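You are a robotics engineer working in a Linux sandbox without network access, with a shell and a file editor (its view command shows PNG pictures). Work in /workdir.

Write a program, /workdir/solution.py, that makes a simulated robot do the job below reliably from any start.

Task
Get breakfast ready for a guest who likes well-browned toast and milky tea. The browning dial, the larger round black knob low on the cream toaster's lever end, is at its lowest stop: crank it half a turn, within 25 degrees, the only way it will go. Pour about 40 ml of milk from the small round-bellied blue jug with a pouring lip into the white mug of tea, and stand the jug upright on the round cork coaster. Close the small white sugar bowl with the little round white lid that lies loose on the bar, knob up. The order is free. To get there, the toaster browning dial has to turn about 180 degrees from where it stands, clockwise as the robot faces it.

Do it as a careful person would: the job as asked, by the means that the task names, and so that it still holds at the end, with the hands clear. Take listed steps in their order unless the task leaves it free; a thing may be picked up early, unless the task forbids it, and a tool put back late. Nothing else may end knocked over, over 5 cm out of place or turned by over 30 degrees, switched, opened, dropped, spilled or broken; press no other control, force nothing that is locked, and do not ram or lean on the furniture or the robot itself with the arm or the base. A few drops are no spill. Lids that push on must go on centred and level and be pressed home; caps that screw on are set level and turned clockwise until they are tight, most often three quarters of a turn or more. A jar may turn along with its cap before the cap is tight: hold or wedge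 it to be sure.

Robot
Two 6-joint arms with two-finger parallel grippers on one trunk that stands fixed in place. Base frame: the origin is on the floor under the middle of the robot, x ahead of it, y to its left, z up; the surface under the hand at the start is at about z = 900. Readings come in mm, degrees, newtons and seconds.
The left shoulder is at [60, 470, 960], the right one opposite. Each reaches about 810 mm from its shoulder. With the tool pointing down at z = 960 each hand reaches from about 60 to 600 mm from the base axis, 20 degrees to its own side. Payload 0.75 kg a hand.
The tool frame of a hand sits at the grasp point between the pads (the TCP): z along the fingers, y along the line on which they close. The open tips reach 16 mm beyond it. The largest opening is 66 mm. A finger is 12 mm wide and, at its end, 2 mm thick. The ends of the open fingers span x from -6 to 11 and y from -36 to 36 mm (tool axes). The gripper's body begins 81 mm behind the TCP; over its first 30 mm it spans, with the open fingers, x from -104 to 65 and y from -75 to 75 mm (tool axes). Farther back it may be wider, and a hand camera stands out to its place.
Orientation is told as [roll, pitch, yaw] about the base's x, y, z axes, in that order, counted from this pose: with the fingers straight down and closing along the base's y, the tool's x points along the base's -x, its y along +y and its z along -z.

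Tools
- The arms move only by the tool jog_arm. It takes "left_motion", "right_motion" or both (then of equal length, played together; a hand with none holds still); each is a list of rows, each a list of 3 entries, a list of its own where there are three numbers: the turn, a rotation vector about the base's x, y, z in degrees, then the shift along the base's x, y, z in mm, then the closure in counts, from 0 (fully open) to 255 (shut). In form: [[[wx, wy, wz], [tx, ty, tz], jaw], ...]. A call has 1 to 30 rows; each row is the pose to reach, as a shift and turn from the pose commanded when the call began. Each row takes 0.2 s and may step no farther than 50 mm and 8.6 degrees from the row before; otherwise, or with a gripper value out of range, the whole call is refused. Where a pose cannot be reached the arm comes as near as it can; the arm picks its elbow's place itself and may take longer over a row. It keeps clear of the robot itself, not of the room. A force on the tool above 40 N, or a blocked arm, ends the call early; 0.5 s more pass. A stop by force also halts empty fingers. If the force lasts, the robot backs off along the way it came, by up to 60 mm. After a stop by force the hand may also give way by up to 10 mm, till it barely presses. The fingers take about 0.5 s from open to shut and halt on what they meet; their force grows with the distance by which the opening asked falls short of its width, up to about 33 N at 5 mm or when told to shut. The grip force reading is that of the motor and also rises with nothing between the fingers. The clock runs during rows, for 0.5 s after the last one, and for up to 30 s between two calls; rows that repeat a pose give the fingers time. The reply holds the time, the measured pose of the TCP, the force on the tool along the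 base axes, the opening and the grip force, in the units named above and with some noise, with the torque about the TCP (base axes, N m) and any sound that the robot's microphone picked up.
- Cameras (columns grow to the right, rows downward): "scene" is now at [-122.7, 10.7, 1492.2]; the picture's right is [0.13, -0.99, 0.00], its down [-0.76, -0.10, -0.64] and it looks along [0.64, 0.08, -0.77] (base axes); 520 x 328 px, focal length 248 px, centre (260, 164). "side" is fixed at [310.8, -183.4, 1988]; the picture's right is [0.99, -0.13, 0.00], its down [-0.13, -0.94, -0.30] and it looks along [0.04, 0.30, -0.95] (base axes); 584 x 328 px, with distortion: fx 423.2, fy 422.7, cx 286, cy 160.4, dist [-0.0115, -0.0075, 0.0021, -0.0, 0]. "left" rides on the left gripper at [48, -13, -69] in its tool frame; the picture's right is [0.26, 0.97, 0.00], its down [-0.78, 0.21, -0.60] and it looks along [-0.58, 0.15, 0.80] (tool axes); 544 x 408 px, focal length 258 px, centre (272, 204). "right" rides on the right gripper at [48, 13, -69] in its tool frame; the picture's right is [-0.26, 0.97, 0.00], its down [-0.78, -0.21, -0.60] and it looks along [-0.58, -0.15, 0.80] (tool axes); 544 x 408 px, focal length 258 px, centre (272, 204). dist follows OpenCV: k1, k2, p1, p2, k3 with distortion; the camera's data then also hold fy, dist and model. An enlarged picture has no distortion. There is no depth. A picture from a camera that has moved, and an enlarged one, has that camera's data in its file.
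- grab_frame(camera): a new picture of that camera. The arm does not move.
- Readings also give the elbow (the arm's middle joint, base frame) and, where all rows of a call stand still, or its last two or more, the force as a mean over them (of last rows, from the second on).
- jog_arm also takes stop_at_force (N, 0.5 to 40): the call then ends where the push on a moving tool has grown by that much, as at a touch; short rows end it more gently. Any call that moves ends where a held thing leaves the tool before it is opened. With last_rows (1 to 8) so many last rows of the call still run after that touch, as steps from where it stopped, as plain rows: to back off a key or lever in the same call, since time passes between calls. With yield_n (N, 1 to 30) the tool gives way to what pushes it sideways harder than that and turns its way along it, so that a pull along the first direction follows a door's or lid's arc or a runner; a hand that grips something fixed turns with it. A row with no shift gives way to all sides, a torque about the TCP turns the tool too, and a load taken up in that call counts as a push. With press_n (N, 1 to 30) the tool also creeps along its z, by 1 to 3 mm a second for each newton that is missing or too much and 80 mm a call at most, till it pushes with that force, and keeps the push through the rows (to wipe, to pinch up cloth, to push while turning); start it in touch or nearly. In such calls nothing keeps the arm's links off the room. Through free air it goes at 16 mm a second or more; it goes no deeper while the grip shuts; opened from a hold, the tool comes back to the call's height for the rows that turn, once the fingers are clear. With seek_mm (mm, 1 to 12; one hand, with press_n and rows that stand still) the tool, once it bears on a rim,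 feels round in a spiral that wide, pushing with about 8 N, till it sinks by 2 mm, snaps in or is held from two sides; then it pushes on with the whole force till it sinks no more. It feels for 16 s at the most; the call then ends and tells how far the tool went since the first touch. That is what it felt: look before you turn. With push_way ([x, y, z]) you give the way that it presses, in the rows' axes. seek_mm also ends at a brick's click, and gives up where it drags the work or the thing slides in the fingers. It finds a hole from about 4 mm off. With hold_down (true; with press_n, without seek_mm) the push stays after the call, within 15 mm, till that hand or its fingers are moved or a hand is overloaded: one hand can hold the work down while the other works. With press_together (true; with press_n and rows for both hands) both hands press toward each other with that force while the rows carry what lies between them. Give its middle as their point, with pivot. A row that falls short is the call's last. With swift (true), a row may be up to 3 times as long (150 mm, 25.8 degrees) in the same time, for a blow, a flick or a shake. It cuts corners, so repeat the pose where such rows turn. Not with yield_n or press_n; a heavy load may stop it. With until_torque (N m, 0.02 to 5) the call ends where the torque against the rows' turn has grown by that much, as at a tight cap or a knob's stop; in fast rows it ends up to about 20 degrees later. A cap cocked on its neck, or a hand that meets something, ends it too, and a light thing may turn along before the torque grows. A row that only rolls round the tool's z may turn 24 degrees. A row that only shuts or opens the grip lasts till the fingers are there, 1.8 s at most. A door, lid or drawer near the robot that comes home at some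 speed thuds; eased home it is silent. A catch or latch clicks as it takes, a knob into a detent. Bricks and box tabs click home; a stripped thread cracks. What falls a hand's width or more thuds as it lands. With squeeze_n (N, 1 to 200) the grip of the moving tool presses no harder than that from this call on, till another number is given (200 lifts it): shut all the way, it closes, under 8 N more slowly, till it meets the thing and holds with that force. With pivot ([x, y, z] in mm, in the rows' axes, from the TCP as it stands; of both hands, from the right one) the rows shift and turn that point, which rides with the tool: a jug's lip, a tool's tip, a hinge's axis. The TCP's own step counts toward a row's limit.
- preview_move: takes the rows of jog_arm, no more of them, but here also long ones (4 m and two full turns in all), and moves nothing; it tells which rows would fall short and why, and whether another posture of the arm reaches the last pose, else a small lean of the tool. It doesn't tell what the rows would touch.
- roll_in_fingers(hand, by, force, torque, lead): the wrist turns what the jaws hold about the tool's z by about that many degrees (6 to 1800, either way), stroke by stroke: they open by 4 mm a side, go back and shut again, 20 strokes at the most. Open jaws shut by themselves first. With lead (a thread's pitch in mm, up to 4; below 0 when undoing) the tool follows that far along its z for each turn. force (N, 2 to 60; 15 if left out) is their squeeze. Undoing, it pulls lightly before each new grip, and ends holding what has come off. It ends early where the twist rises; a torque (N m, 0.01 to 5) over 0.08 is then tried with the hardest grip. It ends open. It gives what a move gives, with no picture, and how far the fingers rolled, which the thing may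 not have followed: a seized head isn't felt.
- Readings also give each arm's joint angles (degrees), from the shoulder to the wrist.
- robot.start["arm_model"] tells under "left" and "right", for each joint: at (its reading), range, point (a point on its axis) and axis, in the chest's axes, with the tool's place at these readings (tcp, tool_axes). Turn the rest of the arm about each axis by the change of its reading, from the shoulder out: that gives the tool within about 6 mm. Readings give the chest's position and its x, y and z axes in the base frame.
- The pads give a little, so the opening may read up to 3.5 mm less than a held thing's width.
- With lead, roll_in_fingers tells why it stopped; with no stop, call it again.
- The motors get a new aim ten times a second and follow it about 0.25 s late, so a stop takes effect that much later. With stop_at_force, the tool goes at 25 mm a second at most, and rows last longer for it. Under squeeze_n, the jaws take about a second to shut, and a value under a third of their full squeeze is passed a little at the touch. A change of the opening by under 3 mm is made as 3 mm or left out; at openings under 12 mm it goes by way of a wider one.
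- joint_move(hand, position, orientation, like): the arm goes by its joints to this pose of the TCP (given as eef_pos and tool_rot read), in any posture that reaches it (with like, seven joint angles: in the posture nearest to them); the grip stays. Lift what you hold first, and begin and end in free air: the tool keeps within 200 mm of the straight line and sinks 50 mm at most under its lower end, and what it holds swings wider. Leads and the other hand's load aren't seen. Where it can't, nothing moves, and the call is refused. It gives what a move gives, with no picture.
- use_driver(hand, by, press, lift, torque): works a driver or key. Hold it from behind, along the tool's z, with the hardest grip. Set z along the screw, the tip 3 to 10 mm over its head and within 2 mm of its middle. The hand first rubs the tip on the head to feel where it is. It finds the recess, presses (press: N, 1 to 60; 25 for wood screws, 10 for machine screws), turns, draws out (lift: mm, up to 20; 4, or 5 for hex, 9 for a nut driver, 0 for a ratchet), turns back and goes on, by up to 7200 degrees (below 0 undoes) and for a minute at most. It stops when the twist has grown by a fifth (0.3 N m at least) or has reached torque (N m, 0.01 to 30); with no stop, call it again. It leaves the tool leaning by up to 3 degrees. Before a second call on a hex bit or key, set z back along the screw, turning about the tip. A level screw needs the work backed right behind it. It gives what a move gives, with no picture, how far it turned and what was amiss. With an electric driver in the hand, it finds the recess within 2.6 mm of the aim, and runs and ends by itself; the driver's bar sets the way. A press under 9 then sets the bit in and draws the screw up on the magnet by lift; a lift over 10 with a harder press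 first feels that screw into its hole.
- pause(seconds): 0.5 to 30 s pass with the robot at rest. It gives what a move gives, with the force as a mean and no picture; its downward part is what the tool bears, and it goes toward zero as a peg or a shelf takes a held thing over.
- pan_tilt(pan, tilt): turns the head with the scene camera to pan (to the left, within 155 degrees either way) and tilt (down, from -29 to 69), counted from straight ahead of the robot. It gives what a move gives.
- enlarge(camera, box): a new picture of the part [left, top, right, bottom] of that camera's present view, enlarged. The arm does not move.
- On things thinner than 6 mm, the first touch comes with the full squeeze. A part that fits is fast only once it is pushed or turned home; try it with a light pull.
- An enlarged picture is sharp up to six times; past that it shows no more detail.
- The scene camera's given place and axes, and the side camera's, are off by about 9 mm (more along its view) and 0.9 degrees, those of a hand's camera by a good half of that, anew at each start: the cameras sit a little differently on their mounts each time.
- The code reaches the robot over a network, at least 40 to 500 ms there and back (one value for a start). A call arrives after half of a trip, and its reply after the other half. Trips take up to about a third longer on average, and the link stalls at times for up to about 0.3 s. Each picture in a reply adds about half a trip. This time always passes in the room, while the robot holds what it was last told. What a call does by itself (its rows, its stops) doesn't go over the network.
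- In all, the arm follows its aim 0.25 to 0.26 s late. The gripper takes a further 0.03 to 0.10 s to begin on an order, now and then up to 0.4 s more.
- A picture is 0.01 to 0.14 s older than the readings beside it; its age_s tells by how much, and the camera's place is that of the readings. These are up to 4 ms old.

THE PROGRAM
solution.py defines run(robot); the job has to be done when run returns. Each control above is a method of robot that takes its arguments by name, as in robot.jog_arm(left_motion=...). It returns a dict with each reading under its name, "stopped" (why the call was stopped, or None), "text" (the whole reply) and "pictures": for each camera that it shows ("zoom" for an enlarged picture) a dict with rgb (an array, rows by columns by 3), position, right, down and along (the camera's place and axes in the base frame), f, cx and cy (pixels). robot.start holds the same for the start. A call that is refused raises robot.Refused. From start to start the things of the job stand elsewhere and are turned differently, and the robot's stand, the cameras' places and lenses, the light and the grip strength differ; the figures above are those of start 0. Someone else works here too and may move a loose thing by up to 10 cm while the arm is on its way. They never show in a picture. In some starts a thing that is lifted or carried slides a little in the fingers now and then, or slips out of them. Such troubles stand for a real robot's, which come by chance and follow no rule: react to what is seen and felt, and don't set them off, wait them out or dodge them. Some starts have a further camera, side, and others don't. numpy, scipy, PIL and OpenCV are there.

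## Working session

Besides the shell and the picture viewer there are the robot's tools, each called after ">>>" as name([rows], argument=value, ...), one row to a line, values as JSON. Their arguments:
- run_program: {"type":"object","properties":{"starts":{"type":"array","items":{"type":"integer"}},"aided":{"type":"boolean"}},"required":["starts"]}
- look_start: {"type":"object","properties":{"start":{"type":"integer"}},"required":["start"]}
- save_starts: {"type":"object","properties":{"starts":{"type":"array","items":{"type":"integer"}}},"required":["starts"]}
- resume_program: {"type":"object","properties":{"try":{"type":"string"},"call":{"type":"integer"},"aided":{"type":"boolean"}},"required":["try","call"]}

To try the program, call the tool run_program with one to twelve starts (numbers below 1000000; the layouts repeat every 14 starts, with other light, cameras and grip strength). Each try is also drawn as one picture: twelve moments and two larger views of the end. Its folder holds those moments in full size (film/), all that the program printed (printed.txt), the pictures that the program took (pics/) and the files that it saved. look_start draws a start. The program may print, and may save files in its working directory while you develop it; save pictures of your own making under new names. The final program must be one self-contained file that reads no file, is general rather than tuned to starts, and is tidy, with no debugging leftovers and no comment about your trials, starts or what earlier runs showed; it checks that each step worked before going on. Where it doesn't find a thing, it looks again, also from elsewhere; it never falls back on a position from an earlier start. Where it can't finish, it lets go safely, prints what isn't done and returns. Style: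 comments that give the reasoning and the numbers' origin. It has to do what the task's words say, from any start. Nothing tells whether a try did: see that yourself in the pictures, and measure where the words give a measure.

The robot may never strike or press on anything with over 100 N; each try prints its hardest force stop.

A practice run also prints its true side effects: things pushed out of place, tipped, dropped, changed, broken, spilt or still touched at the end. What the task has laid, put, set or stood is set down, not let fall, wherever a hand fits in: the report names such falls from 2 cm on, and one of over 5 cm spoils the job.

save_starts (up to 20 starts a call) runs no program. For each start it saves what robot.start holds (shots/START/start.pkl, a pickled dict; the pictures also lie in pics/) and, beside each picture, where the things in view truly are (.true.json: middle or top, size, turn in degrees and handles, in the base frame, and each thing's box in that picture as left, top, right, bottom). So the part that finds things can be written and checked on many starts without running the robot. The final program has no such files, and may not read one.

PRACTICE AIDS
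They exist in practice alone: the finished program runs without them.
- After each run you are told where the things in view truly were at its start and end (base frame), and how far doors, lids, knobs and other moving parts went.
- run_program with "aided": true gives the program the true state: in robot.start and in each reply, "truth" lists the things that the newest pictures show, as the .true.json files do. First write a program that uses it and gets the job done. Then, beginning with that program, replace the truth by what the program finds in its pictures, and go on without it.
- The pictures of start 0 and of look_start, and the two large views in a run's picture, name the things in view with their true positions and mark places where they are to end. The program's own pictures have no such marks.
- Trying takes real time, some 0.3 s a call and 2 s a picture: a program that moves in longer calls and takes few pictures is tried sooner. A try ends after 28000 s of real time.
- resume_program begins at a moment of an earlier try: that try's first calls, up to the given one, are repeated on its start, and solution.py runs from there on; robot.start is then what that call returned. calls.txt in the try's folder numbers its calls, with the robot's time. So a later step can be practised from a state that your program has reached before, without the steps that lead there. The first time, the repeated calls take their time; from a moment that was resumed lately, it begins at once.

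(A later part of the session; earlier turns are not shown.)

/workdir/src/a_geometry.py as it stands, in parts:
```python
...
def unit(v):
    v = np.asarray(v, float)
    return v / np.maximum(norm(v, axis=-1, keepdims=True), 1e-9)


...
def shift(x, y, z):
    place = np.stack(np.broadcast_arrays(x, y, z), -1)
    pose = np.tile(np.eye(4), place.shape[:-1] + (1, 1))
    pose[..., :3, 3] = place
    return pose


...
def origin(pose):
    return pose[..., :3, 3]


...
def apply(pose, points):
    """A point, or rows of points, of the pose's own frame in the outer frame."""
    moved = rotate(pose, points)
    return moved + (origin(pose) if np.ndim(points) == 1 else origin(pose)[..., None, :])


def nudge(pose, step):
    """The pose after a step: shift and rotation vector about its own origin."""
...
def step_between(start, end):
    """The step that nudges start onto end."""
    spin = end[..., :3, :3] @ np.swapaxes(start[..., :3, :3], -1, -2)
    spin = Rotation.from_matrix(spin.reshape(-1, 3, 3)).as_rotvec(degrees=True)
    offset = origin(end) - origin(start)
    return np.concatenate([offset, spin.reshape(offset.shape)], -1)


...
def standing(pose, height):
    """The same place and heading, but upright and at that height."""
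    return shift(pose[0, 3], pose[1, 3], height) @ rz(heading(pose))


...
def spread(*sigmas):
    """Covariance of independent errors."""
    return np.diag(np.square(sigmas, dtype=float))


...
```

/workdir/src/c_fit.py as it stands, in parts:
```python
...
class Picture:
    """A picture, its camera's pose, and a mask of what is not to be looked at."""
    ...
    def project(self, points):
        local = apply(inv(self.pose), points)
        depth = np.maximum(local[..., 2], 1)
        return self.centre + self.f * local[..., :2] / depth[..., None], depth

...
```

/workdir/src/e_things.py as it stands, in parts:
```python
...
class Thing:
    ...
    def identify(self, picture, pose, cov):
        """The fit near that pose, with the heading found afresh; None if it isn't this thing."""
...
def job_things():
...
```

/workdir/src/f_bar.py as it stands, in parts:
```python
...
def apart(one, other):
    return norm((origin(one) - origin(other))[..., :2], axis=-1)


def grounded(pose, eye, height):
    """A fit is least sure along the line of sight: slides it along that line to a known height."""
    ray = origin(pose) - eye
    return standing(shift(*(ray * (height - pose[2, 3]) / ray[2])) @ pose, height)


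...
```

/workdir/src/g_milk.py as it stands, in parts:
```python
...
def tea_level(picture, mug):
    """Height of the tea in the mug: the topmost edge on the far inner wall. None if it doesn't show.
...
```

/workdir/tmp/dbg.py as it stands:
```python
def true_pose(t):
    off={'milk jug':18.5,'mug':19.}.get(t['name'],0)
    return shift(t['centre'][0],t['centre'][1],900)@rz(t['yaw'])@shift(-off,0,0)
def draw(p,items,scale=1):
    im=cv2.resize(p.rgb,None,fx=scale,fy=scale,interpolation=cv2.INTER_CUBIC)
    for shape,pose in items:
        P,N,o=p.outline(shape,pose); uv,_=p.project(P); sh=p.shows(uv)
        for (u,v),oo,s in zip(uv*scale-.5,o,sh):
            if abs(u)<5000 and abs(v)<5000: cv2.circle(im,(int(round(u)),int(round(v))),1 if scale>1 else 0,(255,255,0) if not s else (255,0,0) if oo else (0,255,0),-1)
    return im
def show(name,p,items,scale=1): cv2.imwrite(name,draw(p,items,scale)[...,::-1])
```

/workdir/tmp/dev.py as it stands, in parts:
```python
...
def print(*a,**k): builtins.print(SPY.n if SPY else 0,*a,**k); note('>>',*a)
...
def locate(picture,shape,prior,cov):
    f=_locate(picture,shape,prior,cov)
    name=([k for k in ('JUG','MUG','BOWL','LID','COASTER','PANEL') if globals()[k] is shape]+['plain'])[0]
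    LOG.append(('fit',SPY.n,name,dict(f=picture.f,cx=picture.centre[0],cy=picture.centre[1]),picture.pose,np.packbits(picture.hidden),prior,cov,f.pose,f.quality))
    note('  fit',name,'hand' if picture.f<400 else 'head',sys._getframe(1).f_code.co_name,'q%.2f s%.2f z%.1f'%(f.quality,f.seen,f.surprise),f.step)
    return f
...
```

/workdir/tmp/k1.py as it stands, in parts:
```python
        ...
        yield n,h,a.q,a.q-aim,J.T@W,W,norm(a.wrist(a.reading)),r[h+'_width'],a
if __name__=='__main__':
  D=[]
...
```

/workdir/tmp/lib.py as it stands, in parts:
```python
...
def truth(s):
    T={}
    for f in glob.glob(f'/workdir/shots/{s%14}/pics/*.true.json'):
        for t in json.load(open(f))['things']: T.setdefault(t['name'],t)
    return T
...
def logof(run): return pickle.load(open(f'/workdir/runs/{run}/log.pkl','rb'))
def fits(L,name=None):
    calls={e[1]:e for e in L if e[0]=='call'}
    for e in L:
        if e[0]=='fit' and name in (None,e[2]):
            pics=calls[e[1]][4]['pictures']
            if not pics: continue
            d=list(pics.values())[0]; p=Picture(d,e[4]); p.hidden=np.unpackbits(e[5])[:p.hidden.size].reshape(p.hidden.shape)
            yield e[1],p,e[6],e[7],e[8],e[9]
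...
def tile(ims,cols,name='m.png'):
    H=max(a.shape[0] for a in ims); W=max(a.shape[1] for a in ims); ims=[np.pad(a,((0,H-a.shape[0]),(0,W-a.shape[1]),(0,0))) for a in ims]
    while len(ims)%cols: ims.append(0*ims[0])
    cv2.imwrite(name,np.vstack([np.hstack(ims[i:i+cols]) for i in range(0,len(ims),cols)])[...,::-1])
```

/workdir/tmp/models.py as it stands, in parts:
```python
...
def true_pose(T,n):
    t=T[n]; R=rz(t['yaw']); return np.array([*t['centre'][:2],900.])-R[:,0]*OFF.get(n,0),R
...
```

```bash
cd /workdir && grep -v "fit plain\|fit PANEL\|read_mark\|heard\|set_jaw" runs/011_start11/detail.txt | sed -n 1,75p | cut -c1-330 | sed 's/array//g; s/  */ /g'; grep -n ">>" runs/010_start5/detail.txt 2>/dev/null | head; cat runs/010_start5/printed.txt | tail -40 | cut -c1-200
```

```text
1 calibrate True [-4.1 -1. 0.6 -0.1 0. 0. ]
3 calibrate True [ 6.7 -2.4 0.3 -0. -0. 0.1]
14 fit BOWL head identify q0.85 s1.00 z0.3 [-0.9 2.7 -1.7 -0.1 -0.1 0. ]
16 fit LID head identify q0.85 s1.00 z0.3 [-0.6 2.2 -0.5 0.1 -0.1 -0. ]
17 fit COASTER head identify q0.92 s1.00 z2.3 [ 14. 6.7 -14.8 -0.6 1.1 -0. ]
17 begin ('mug', True, ([622.2, -85.9, 900. ])) ('jug', True, ([439.7, 66.5, 900. ])) ('sugar bowl', True, ([ 345.9, -183.7, 900. ])) ('toaster', True, ([589.4, 200.9, 900. ])) ('lid', True, ([ 449.9, -369.8, 900. ])) ('coaster', True, ([444.5, 251.5, 900. ]))
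17 plan ((-30, 15, 0), 'left', -1)
20 travel left [-1.3 -1.8 -1.8 -0. 0.1 0.3] clear 38.0
32 settle [ 0.7 -0.2 -0.6] [0.1 0.3 0.3]
43 settle [ 1. -0.9 -0.6] [-0.8 0.4 -0.4]
54 settle [0.6 0.5 0. ] [-0.5 0.1 -0. ]
64 settle [ 0.6 -0.6 -0. ] [-0.6 0.1 0.1]
75 travel left [-0.8 0.9 -1.3 0. 0.6 0.3] clear 296.0
79 fit BOWL head identify q0.87 s1.00 z1.0 [ 0.2 -0.8 0.2 0.5 0.5 -0. ]
81 fit LID head identify q0.69 s1.00 z0.3 [ 0.8 -1. -0.4 0. 0.1 0. ]
82 fit COASTER head identify q0.83 s1.00 z0.4 [-1.1 -0.2 -0.4 0.2 0.1 -0. ]
82 update ('mug', True, ([623.4, -87.7, 900. ])) ('jug', True, ([439.7, 66.1, 900. ])) ('sugar bowl', True, ([ 346.2, -184.5, 900. ])) ('toaster', True, ([588.8, 202. , 900. ])) ('lid', True, ([ 450.4, -370.5, 900. ])) ('coaster', True, ([443. , 251.1, 900. ]))
84 fit MUG head confirm q0.59 s1.00 z0.7 [-0.5 -0.1 0.5 0.2 0.1 -1.6]
84 tea 68.0
84 measure True 68.0 ml 0.0 tilt 42.0
84 >> take jug right [439.7 66.1] dip 45 aside -47
87 travel right [-0.3 2.4 0.4 0.2 -0.1 0.5] clear 69.0
88 fit JUG hand sight q0.92 s0.79 z2.6 [ 7.6 -7.7 -15.7 -4.9 -5.6 2.8]
89 settle [-0. -0.5 -0.5] [-0.2 0.1 0. ]
90 fit JUG hand sight q0.94 s0.87 z0.9 [-0.8 1. 1.2 -0.3 -0.1 0.2]
93 settle [ 0.1 1.6 -1. ] [-0.3 -0.1 0.2]
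94 fit JUG hand sight q0.97 s0.61 z0.4 [-1.2 0.6 -0.1 0.1 -0. 0.4]
94 settle [ 0.9 0.3 -0.9] [-0.4 -0.2 -0.3]
96 fit JUG hand check_grip q0.96 s0.55 z0.3 [0.1 0.7 0.2 0.1 0.1 0.1]
98 fit JUG hand check_grip q0.96 s0.55 z0.2 [ 0.4 0.9 -0. 0.5 -0.3 -0.2]
98 grip vs plan [-1.7 0.9 -0. -0.6 -1.3 0.4]
98 >> pour [ 3.6 130. -28. ]
100 travel right [ 1.4 -0.5 7.3 0.5 -0.7 0. ] clear 26.0
101 fit JUG hand check_grip q0.95 s0.55 z0.2 [-0.1 0. 0.1 -0.1 0.1 -0.2]
103 fit JUG head watch_load q0.87 s0.47 z2.2 [-8.3 -6. -6.4 0.3 1.1 -0.3]
104 travel right [-0.5 1.5 -2.3 0.2 0.2 -0.1] clear 33.0
105 fit JUG hand check_grip q0.96 s0.54 z0.1 [ 0.2 -0. 0.1 -0.1 -0.1 0.3]
107 fit JUG head watch_load q0.73 s0.21 z1.4 [-0.6 -0.3 -4.6 0.8 -0.1 0.9]
108 fit MUG head confirm q0.51 s1.00 z0.5 [ 0.4 -0.7 -0.1 -0.1 0. 1.4]
108 tea 68.0
108 measure True 68.0 ml 0.0 tilt 42.0
109 settle [-0.7 -0.5 0.3] [ 0.2 0.4 -0.2]
113 fit JUG hand check_grip q0.96 s0.55 z0.2 [-0.1 0. -0.1 0. 0.3 0.3]
115 fit JUG head watch_load q0.87 s0.10 z1.1 [-2.6 -1.3 -3.5 0.5 0.6 -0.2]
116 fit MUG head confirm q0.44 s0.95 z0.2 [-0.3 0.1 0.3 0. -0.1 0. ]
116 tea 68.5
116 measure True 68.0 ml 1.8 tilt 49.2
119 fit JUG hand check_grip q0.95 s0.55 z0.0 [-0. -0. -0. 0. -0. -0.]
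121 fit JUG head watch_load q0.00 s0.00 z0.0 [0. 0. 0. 0. 0. 0.]
122 fit MUG head confirm q0.44 s0.87 z0.3 [-0.2 0.2 0.3 0. -0.1 0.1]
122 tea 68.25
122 measure True 68.0 ml 0.9 tilt 54.5
125 fit JUG hand check_grip q0.94 s0.54 z0.1 [ 0.1 0. -0. 0.1 -0.1 -0.1]
127 fit JUG head watch_load q0.00 s0.00 z0.0 [0. 0. 0. 0. 0. 0.]
128 fit MUG head confirm q0.38 s0.78 z0.3 [-1.1 -0.3 0.1 0. 0.2 -0.2]
131 travel right [ 1. 0.1 -5.6 0. 0.5 -0.2] clear 13.0
131 >> Trouble with the milk: the mug is not where it was.
132 fit JUG hand check_grip q0.89 s0.54 z0.2 [ 0. 0.1 0.1 0.1 0.2 -0.3]
134 travel right [-2.8 2.1 -3.2 -0.4 0.3 0.2] clear 96.0
139 settle [-3.2 -3.2 1.5] [-0.7 0.3 0.6]
141 touch_down [-0.5 2.1 -1.5 0.5 0.1 0.1]
146 travel right [-1.7 -0.3 -0.1 -0.3 0.1 -0. ] clear 297.0
150 fit BOWL head identify q0.86 s1.00 z0.9 [-0.1 -0. 0.2 0.4 0.5 -0. ]
152 fit LID head identify q0.69 s1.00 z0.2 [ 0.4 -0.3 -0.5 0. 0.1 0. ]
153 fit COASTER head identify q0.84 s1.00 z0.3 [ 0.1 0. -0.2 0.1 0.1 -0. ]
153 update ('mug', True, ([623.5, -88.4, 900. ])) ('jug', True, ([440.7, 69. , 900. ])) ('sugar bowl', True, ([ 346.3, -184.6, 900. ])) ('toaster', True, ([588.8, 202. , 900. ])) ('lid', True, ([ 450.4, -370.5, 900. ])) ('coaster', True, ([443. , 251.1, 900. ]))
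155 fit MUG head confirm q0.59 s1.00 z0.6 [-0.6 0.3 0.3 0.1 0.1 -1.4]
155 tea 68.25
155 measure True 68.0 ml 0.9 tilt 59.5
155 >> take jug right [440.7 69. ] dip 45 aside -47
158 travel right [0.5 1.4 0. 0.2 0.1 0.3] clear 68.0
159 fit JUG hand sight q0.93 s0.81 z0.8 [-3. -0.7 -1.4 -0.2 -0. -0.7]
164 settle [-0.1 2.1 -1.5] [ 0.2 -0.3 0.3]
165 fit JUG hand sight q0.93 s0.86 z0.7 [-1.3 0.1 -0.5 -0.3 -0. 0.1]
166 settle [ 0.3 -1.4 0.4] [-0.1 -0.1 0.4]
28 fit PANEL q0.95 s0.93 z0.5 [ 0.5  0.   0.4  0.  -0.   0.1]
28 mark 0 turned 0
30 fit PANEL q0.98 s0.76 z0.9 [-2.1 -4.  -0.8 -0.   0.3 -0.3]
32 fit PANEL q0.98 s0.69 z0.4 [ 0.1  0.1  0.1  0.2 -0.  -0.1]
33 settle [1.5 0.2 1.5] -> [0.3 0.3 1. ] [-0.1  0.1  0.3] calls 1 F [-10.1   4.2   3.7] w 40.1
34 jaw 255 23.1 [-11.4   2.6   2.5]
35 ['heard: click']
36 jaw 100 40.1 [-0.7  2.6  4.3]
38 fit PANEL q0.98 s0.70 z1.2 [ 2.9  3.4  0.8 -0.3 -0.2 -0.8]
38 mark 46 turned 46
40 fit PANEL q1.00 s0.86 z0.7 [-0.9 -3.  -0.9  0.1  0.3 -0.1]
42 fit PANEL q0.95 s0.71 z0.4 [-0.5  0.4  0.2  0.1  0.  -0. ]
43 settle [1.7 0.6 2. ] -> [ 0.1 -0.1  1.7] [-0.3 -0.1  0.4] calls 1 F [-13.6   3.2   2.3] w 40.1
44 jaw 255 23.1 [-12.6   4.1   2.8]
45 ['heard: click']
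46 jaw 100 40.1 [-6.3  5.2  2.3]
48 fit PANEL q0.99 s0.69 z0.9 [ 1.3  2.7  0.1 -0.3 -0.1 -0.3]
48 mark 101 turned 101
50 fit PANEL q1.00 s0.86 z0.7 [-1.1 -2.4 -0.3  0.1  0.2  0. ]
52 fit PANEL q0.95 s0.81 z0.3 [ 0.1  0.4  0.2  0.   0.1 -0. ]
52 settle [0.9 0.2 1.5] -> [0.9 0.2 1.5] [ 0.  -0.   0.2] calls 0 F [-11.1   5.4   1.7] w 40.1
53 jaw 255 23.5 [-12.8   5.5   2.1]
55 jaw 100 40.5 [-10.1   7.3   2.5]
57 fit PANEL q1.00 s0.70 z0.7 [ 0.5  2.1 -0.2 -0.3 -0.1 -0.4]
57 mark 149 turned 149
59 fit PANEL q1.00 s0.86 z0.5 [-0.7 -1.6 -0.1  0.1  0.2  0. ]
61 fit PANEL q0.95 s0.86 z0.2 [ 0.5  0.1  0.1  0.  -0.  -0. ]
63 settle [2.1 0.7 2. ] -> [ 0.4 -0.5  1. ] [-0.2 -0.2  0.4] calls 2 F [-7.2  2.6  1.2] w 40.5
64 jaw 255 23.5 [-8.6  3.4  2.5]
65 ['heard: click']
66 jaw 100 40.5 [-9.9  6.6  2.3]
68 fit PANEL q0.99 s0.70 z0.7 [-0.6  2.1 -0.2 -0.2 -0.1 -0.3]
68 mark 180 turned 181
71 jaw 0 66.0 [10.9 -3.9 -4.2]
right [60, np.int64(30), np.int64(50)]
78 fit LID q0.75 s1.00 z2.0 [26.4  0.3  8.2  2.7 -1.1 -2.7]
81 settle [1.1 0.5 1.5] -> [ 0.3 -0.3  1.8] [-0.   0.3 -0.3] calls 2 F [-10.6  -5.3  -3. ] w 66.0
82 fit LID q0.09 s1.00 z1.4 [ 2.3 -5.9 -0.1 -0.  -0.1  0.1]
the lid is not where it was
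calls 82 robot t 118.3 real 143 {'grab_frame': 17, 'joint_move': 11, 'pan_tilt': 1, 'enlarge': 14, 'jog_arm': 87}
```

```bash
cd /workdir/tmp && cat > k4.py <<'E'
from lib import *
for s in range(14):
    T=truth(s); print(s,[(n[:7],T[n].get('size')) for n in ('coaster','mug','milk jug','sugar bowl','sugar bowl lid') if n in T])
print(list(truth(0)))
for run in ('011_start0','011_start5','011_start9','011_start11'):
    print(run)
    for l in open(f'/workdir/runs/{run}/detail.txt'):
        if 'begin' in l: break
        if ' fit ' in l and float(l.split(' q')[1][:4])>0.6: print('  ',l.strip())
E
python3 k4.py; ls ../shots
```

```text
0 [('coaster', [100.0, 100.0, 6.0]), ('mug', [116.0, 78.0, 95.0]), ('milk ju', [115.0, 75.0, 100.0]), ('sugar b', [89.0, 89.0, 65.0]), ('sugar b', [78.0, 78.0, 36.0])]
1 [('coaster', [100.0, 100.0, 6.0]), ('mug', [116.0, 78.0, 95.0]), ('milk ju', [115.0, 75.0, 100.0]), ('sugar b', [89.0, 89.0, 65.0]), ('sugar b', [78.0, 78.0, 36.0])]
2 [('coaster', [100.0, 100.0, 6.0]), ('mug', [116.0, 78.0, 95.0]), ('milk ju', [115.0, 75.0, 100.0]), ('sugar b', [89.0, 89.0, 65.0]), ('sugar b', [78.0, 78.0, 36.0])]
3 [('coaster', [100.0, 100.0, 6.0]), ('mug', [116.0, 78.0, 95.0]), ('milk ju', [115.0, 75.0, 100.0]), ('sugar b', [89.0, 89.0, 65.0]), ('sugar b', [78.0, 78.0, 36.0])]
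4 [('coaster', [100.0, 100.0, 6.0]), ('mug', [116.0, 78.0, 95.0]), ('milk ju', [115.0, 75.0, 100.0]), ('sugar b', [89.0, 89.0, 65.0]), ('sugar b', [78.0, 78.0, 36.0])]
5 [('coaster', [100.0, 100.0, 6.0]), ('mug', [116.0, 78.0, 95.0]), ('milk ju', [115.0, 75.0, 100.0]), ('sugar b', [89.0, 89.0, 65.0]), ('sugar b', [78.0, 78.0, 36.0])]
6 [('coaster', [100.0, 100.0, 6.0]), ('mug', [116.0, 78.0, 95.0]), ('milk ju', [115.0, 75.0, 100.0]), ('sugar b', [89.0, 89.0, 65.0]), ('sugar b', [78.0, 78.0, 36.0])]
7 [('coaster', [100.0, 100.0, 6.0]), ('mug', [116.0, 78.0, 95.0]), ('milk ju', [115.0, 75.0, 100.0]), ('sugar b', [89.0, 89.0, 65.0]), ('sugar b', [78.0, 78.0, 36.0])]
8 [('coaster', [100.0, 100.0, 6.0]), ('mug', [116.0, 78.0, 95.0]), ('milk ju', [115.0, 75.0, 100.0]), ('sugar b', [89.0, 89.0, 65.0]), ('sugar b', [78.0, 78.0, 36.0])]
9 [('coaster', [100.0, 100.0, 6.0]), ('mug', [116.0, 78.0, 95.0]), ('milk ju', [115.0, 75.0, 100.0]), ('sugar b', [89.0, 89.0, 65.0]), ('sugar b', [78.0, 78.0, 36.0])]
10 [('coaster', [100.0, 100.0, 6.0]), ('mug', [116.0, 78.0, 95.0]), ('milk ju', [115.0, 75.0, 100.0]), ('sugar b', [89.0, 89.0, 65.0]), ('sugar b', [78.0, 78.0, 36.0])]
11 [('coaster', [100.0, 100.0, 6.0]), ('mug', [116.0, 78.0, 95.0]), ('milk ju', [115.0, 75.0, 100.0]), ('sugar b', [89.0, 89.0, 65.0]), ('sugar b', [78.0, 78.0, 36.0])]
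12 [('coaster', [100.0, 100.0, 6.0]), ('mug', [116.0, 78.0, 95.0]), ('milk ju', [115.0, 75.0, 100.0]), ('sugar b', [89.0, 89.0, 65.0]), ('sugar b', [78.0, 78.0, 36.0])]
13 [('coaster', [100.0, 100.0, 6.0]), ('mug', [116.0, 78.0, 95.0]), ('milk ju', [115.0, 75.0, 100.0]), ('sugar b', [89.0, 89.0, 65.0]), ('sugar b', [78.0, 78.0, 36.0])]
['sugar bowl lid', 'sugar bowl', 'toaster browning dial', 'milk jug', 'mug', 'coaster', 'slice of bread', 'side plate', 'tealight', 'toaster cancel button']
011_start0
   10   fit plain head identify q0.88 s1.00 z0.2 [-1.6 -1.1  0.4  0.  -0.1 -0. ]
   11   fit plain head identify q0.86 s1.00 z0.7 [ 4.5  3.7 -6.1  0.   0.1 -0. ]
   12   fit BOWL head identify q0.72 s1.00 z0.4 [ 1.5 -2.4 -4.  -0.   0.1 -0. ]
   13   fit BOWL head identify q0.70 s1.00 z3.0 [35.4 -2.6 -1.2 -0.1  0.1 -0. ]
   15   fit PANEL head identify q0.99 s1.00 z1.5 [ 10.5   6.3 -10.7   0.    0.5  -0.7]
   17   fit LID head identify q0.73 s1.00 z0.8 [ 6.   1.8 -6.1  0.   0.3 -0. ]
   18   fit COASTER head identify q0.88 s1.00 z1.3 [  7.    6.1 -10.7  -0.2   0.3  -0. ]
011_start5
   10   fit plain head identify q0.95 s1.00 z0.5 [-1.5 -0.1  0.6 -0.4  0.2 -0. ]
   11   fit plain head identify q0.78 s1.00 z1.0 [ 5.2  2.  -6.7 -0.3  0.5 -0. ]
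   12   fit BOWL head identify q0.72 s1.00 z0.6 [ 0.3 -1.1 -3.6 -0.   0.4 -0. ]
   15   fit PANEL head identify q0.74 s1.00 z0.4 [ 3.   2.3 -2.4 -0.   0.2  0. ]
   18   fit LID head identify q0.87 s1.00 z0.4 [-1.2  1.6 -1.6 -0.3  0.1 -0. ]
   19   fit COASTER head identify q0.92 s1.00 z1.4 [  4.3   6.3 -13.3  -0.4   0.3   0. ]
011_start9
   10   fit plain head identify q0.82 s1.00 z0.3 [-1.5 -1.3  1.2 -0.1 -0.1 -0. ]
   11   fit plain head identify q0.78 s1.00 z0.8 [ 5.6  1.3 -6.8  0.   0.1  0. ]
   12   fit BOWL head identify q0.82 s1.00 z0.5 [ 1.7 -0.4 -4.3  0.2  0.2  0. ]
   13   fit PANEL head identify q1.00 s1.00 z1.6 [ 10.7   5.4 -11.2   0.3   0.4  -1.1]
   14   fit LID head identify q0.83 s1.00 z0.4 [-0.3 -2.3 -3.9  0.1  0.2 -0. ]
   15   fit COASTER head identify q0.84 s1.00 z1.1 [  6.    5.1 -10.1  -0.2   0.2   0. ]
011_start11
   10   fit plain head identify q0.86 s1.00 z0.9 [-5.9  1.   4.6 -0.1 -0.6  0. ]
   13   fit plain head identify q0.78 s1.00 z0.5 [ 3.3  0.2 -4.3 -0.2 -0.2 -0. ]
   14   fit BOWL head identify q0.85 s1.00 z0.3 [-0.9  2.7 -1.7 -0.1 -0.1  0. ]
   15   fit PANEL head identify q1.00 s1.00 z1.1 [ 9.1  3.2 -9.   0.1  0.2 -0.4]
   16   fit LID head identify q0.85 s1.00 z0.3 [-0.6  2.2 -0.5  0.1 -0.1 -0. ]
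   17   fit COASTER head identify q0.92 s1.00 z2.3 [ 14.    6.7 -14.8  -0.6   1.1  -0. ]
0
1
10
11
12
13
2
3
4
5
6
7
8
9
```

```bash
cd /workdir/tmp && cat > k5.py <<'E'
from lib import *
from scipy.optimize import least_squares
import os
def survey_fits(run):
    L=logof(run); s=int(run.split('start')[1]); T=truth(s)
    things=job_things(); names=('mug','milk jug','sugar bowl','toaster browning dial','sugar bowl lid','coaster')
    tp=[true_pose(T[n]) if 'dial' not in n else shift(T[n]['centre'][0]+5,T[n]['centre'][1],900) for n in names]
    out={}
    first=[e[1] for e in L if e[0]=='call' and e[2]=='jog_arm']
    pt=[e[1] for e in L if e[0]=='call' and e[2]=='pan_tilt'][0]; end=min(n for n in first if n>pt)
    for n,p,prior,cov,pose,q in fits(L):
        if not pt<n<end or q<0.62: continue
        i=int(np.argmin([apart(pose,t) for t in tp]))
        if i in out or apart(pose,tp[i])>45: continue
        f=things[i].identify(p,standing(pose,900),spread(12,12,12,.9,.9,1.5))
        if f: out[i]=(f,p)
    return things,tp,out
if __name__=='__main__':
  A=[]
  for run in sorted(os.listdir('../runs')):
    if not os.path.exists(f'../runs/{run}/log.pkl') or run<'010': continue
    try: things,tp,out=survey_fits(run)
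    except Exception as e: print(run,'skip',repr(e)[:50]); continue
    cam=list(out.values())[0][1].pose
    loc=np.array([apply(inv(cam)@f.pose,things[i].shape.middle) for i,(f,p) in out.items()])
    tru=np.array([apply(tp[i],things[i].shape.middle) for i in out])
    def res(x):
        l=apply(inv(nudge(cam,x)),tru); return np.r_[((unit(l)-unit(loc))*700/0.7).ravel(),x/[9,9,9,.9,.9,.9]]
    r=least_squares(res,np.zeros(6)); l=apply(inv(nudge(cam,r.x)),tru)
    d=np.full(6,np.nan); d[list(out)]=norm(loc,axis=1)-norm(l,axis=1)
    z=np.full(6,np.nan); z[list(out)]=[f.pose[2,3]-900 for f,p in out.values()]
    g=np.full((6,2),np.nan); g[list(out)]=[(origin(grounded(f.pose,origin(cam),900))-origin(tp[i]))[:2] for i,(f,p) in out.items()]
    print(run,'cam',r.x.round(1),'depth bias',d.round(),'z',z.round(),'unlevelled xy',np.nanmean(g,0).round(),np.nanstd(g,0).round(1)); A.append(d)
  print(np.nanmean(A,0),np.nanstd(A,0))
E
python3 k5.py
```

```text
010_start2 cam [-10.    6.5   3.4   0.7  -0.6   0.2] depth bias [-17.  -1.  -9.   1.  -5.  nan] z [  2.  -6.   2. -13.  -3.  nan] unlevelled xy [ -4. -15.] [3.  2.1]
010_start5 cam [-0.7 -3.9  5.4  0.5 -0.5 -0.1] depth bias [-19.  -5.  -9. -18. -11.   3.] z [  0.  -8.  -4.  -3.  -1. -14.] unlevelled xy [-16.  -3.] [2.9 4.7]
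011_start0 cam [-7.9 -0.1  7.9  0.2 -0.2  0.4] depth bias [-15.  -5.  -7.   4.  -4.   1.] z [  0.  -7.  -4. -13.  -7. -12.] unlevelled xy [-3. -9.] [2.1 3.5]
011_start11 cam [-10.8   6.1   7.    0.2   0.    0.5] depth bias [-18.  -2.  -6.   4.  -8.  14.] z [  5.  -5.  -2. -10.  -0. -17.] unlevelled xy [  5. -13.] [1.6 2.6]
011_start5 cam [-0.6 -3.8  5.5  0.4 -0.5 -0.1] depth bias [-20.  -5.  -9. -17. -10.   2.] z [  1.  -8.  -4.  -4.  -2. -14.] unlevelled xy [-16.  -3.] [2.9 4.7]
011_start9 cam [-14.2  -1.1   7.7   0.1  -0.2   1.1] depth bias [-16.  -3.  -6.   4.  -8.  11.] z [  1.  -8.  -4. -13.  -4. -18.] unlevelled xy [  4. -11.] [4.4 3.7]
[-17.55  -3.5   -7.47  -3.63  -7.68   6.36] [1.77 1.48 1.49 9.73 2.45 5.33]
```

```bash
cd /workdir/tmp && cat > k6.py <<'E'
from lib import *
ims=[]
for run in ('011_start0','011_start9','011_start11'):
    L=logof(run); calls={e[1]:e for e in L if e[0]=='call'}
    first=None; row=[]
    for e in L:
        if e[0]!='tea': continue
        d=list(calls[e[1]][4]['pictures'].values())[0]; p=Picture(d,e[2]); p.hidden=np.unpackbits(e[3])[:p.hidden.size].reshape(p.hidden.shape)
        mug=e[4]; ray=unit(origin(mug)-p.eye); cov=spread(4,4,2,.9,.9,3); cov[:3,:3]+=np.outer(ray,ray)*18**2
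        f=locate(p,MUG,mug,cov)
        rel=inv(f.pose)@p.pose
        if first is None: first=rel
        st=step_between(inv(first),inv(rel))
        p.pose=mug@rel; free=tea_level(p,mug)
        p.pose=mug@first; fixed=tea_level(p,mug)
        print(run,e[1],'old',e[5],'free',free,'fixed',fixed,'q%.2f s%.2f'%(f.quality,f.seen),st.round(1))
        if run=='011_start11' and e[1] in (84,) or (run=='011_start11' and e[1]>185):
            uv=p.project(apply(mug,[0,0,85]))[0].astype(int); ims.append(cv2.resize(p.rgb[max(0,uv[1]-80):uv[1]+80,uv[0]-100:uv[0]+100],None,fx=1.9,fy=1.9,interpolation=cv2.INTER_CUBIC))
tile(ims[:8],4)
E
python3 k6.py
```

```text
011_start0 105 old 69.25 free 68.5 fixed 68.5 q0.89 s1.00 [ 0.  0.  0.  0.  0. -0.]
011_start0 128 old 69.25 free 68.5 fixed 68.5 q0.89 s1.00 [-0.  -0.  -0.1  0.  -0.1  0. ]
011_start0 136 old 69.25 free 68.5 fixed 68.5 q0.83 s0.97 [-0.  -0.  -0.2  0.1 -0.  -0.1]
011_start0 142 old 69.25 free 68.5 fixed 68.5 q0.77 s0.95 [ 0.   0.  -0.1  0.1  0.   0. ]
011_start0 148 old 69.5 free 68.5 fixed 68.25 q0.76 s0.93 [ 0.   0.  -0.2  0.1  0.   0. ]
011_start0 154 old 73.0 free 71.75 fixed 71.75 q0.75 s0.80 [ 0.  -0.  -0.6  0.2  0.   0. ]
011_start0 160 old None free None fixed None q0.76 s0.70 [ 0.  -0.   0.2  0.3  0.1  0.1]
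011_start0 165 old 77.25 free 76.0 fixed 76.0 q0.88 s1.00 [-0.  -0.2 -0.4  0.4  0.   0.2]
011_start0 179 old None free None fixed None q0.74 s0.57 [-0.1  0.4  6.6  0.3  0.7  0.2]
011_start0 184 old 80.25 free 79.0 fixed 79.0 q0.89 s1.00 [-0.  -0.2 -0.5  0.5  0.   0.2]
011_start0 211 old 80.0 free 79.0 fixed 79.0 q0.89 s1.00 [ 0.1 -0.2 -0.2  0.5  0.3  0.2]
011_start0 272 old 80.0 free 79.0 fixed 78.75 q0.89 s1.00 [-1.2 -0.  -0.1  0.5  0.2  0.2]
011_start9 72 old 68.25 free 68.25 fixed 68.25 q0.80 s1.00 [ 0.  0.  0.  0. -0. -0.]
011_start9 101 old 68.5 free 68.25 fixed 68.25 q0.81 s1.00 [-0.1 -0.  -0.6  0.   0.   0. ]
011_start9 112 old 68.75 free 68.0 fixed 68.25 q0.78 s1.00 [-0.3 -0.1 -2.   0.1  0.   0. ]
011_start9 118 old 68.75 free 68.0 fixed 68.25 q0.76 s1.00 [-0.1 -0.  -1.1  0.1 -0.  -0. ]
011_start9 124 old 71.25 free 70.5 fixed 70.75 q0.75 s0.96 [-0.1 -0.  -0.9  0.  -0.  -0. ]
011_start9 130 old 77.75 free 76.75 fixed 76.75 q0.73 s0.96 [-0.2  0.  -0.7  0.1 -0.1  0.1]
011_start9 136 old 79.25 free 78.5 fixed 78.75 q0.74 s1.00 [-0.4 -0.1 -1.9  0.2 -0.1  0. ]
011_start9 171 old 78.5 free 78.5 fixed 78.5 q0.78 s1.00 [ 0.2 -0.   0.5 -0.   0.  -0.1]
011_start9 217 old 78.5 free 78.5 fixed 78.5 q0.78 s1.00 [ 0.2 -0.   0.4 -0.   0.  -0.1]
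011_start9 277 old 78.25 free 78.5 fixed 79.0 q0.78 s1.00 [ 1.  -0.5  0.2  0.   0.1 -0.1]
011_start11 84 old 68.0 free 68.0 fixed 68.0 q0.72 s1.00 [ 0.  0.  0. -0.  0.  0.]
011_start11 108 old 68.0 free 68.0 fixed 68.0 q0.63 s1.00 [ 0.2 -0.1  0.4  0.  -0.1 -0.3]
011_start11 116 old 68.5 free 68.0 fixed 68.0 q0.61 s0.94 [ 0.2 -0.1 -0.1  0.2 -0.1 -0.2]
011_start11 122 old 68.25 free 68.0 fixed 68.25 q0.59 s0.86 [ 0.2 -0.1 -0.   0.2 -0.1 -0.2]
011_start11 155 old 68.25 free 68.0 fixed 68.0 q0.71 s1.00 [ 0.2 -0.   0.2 -0.   0.1 -0. ]
011_start11 183 old 68.0 free 68.0 fixed 68.0 q0.63 s1.00 [ 0.3 -0.1  0.4  0.1  0.  -0.1]
011_start11 191 old None free None fixed None q0.46 s0.70 [ 0.6 -0.1 -1.1  0.1  0.6 -0. ]
011_start11 196 old 70.5 free 70.25 fixed 70.25 q0.65 s1.00 [ 0.2 -0.2  0.5  0.4 -0.2 -0.3]
011_start11 211 old None free None fixed None q0.51 s0.53 [ 1.1 -0.5 11.4  0.5  1.1 -1.3]
011_start11 216 old 76.25 free 76.0 fixed 76.0 q0.64 s1.00 [ 0.3 -0.2  0.6  0.4 -0.1 -0.4]
011_start11 230 old None free None fixed None q0.56 s0.44 [ 0.3 -0.1  2.4  0.2  2.4  1.5]
011_start11 235 old 79.25 free 78.75 fixed 78.5 q0.64 s1.00 [ 0.3 -0.2  0.3  0.4 -0.1 -0.4]
011_start11 264 old 78.25 free 78.0 fixed 78.0 q0.69 s1.00 [ 0.1 -0.2  0.2  0.4 -0.1 -0.2]
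011_start11 314 old 78.0 free 77.75 fixed 77.75 q0.69 s1.00 [ 0.2 -0.2  0.3  0.4  0.  -0.2]
011_start11 356 old 78.0 free 77.75 fixed 78.0 q0.69 s1.00 [ 0.2 -0.2  0.3  0.4  0.  -0.2]
```

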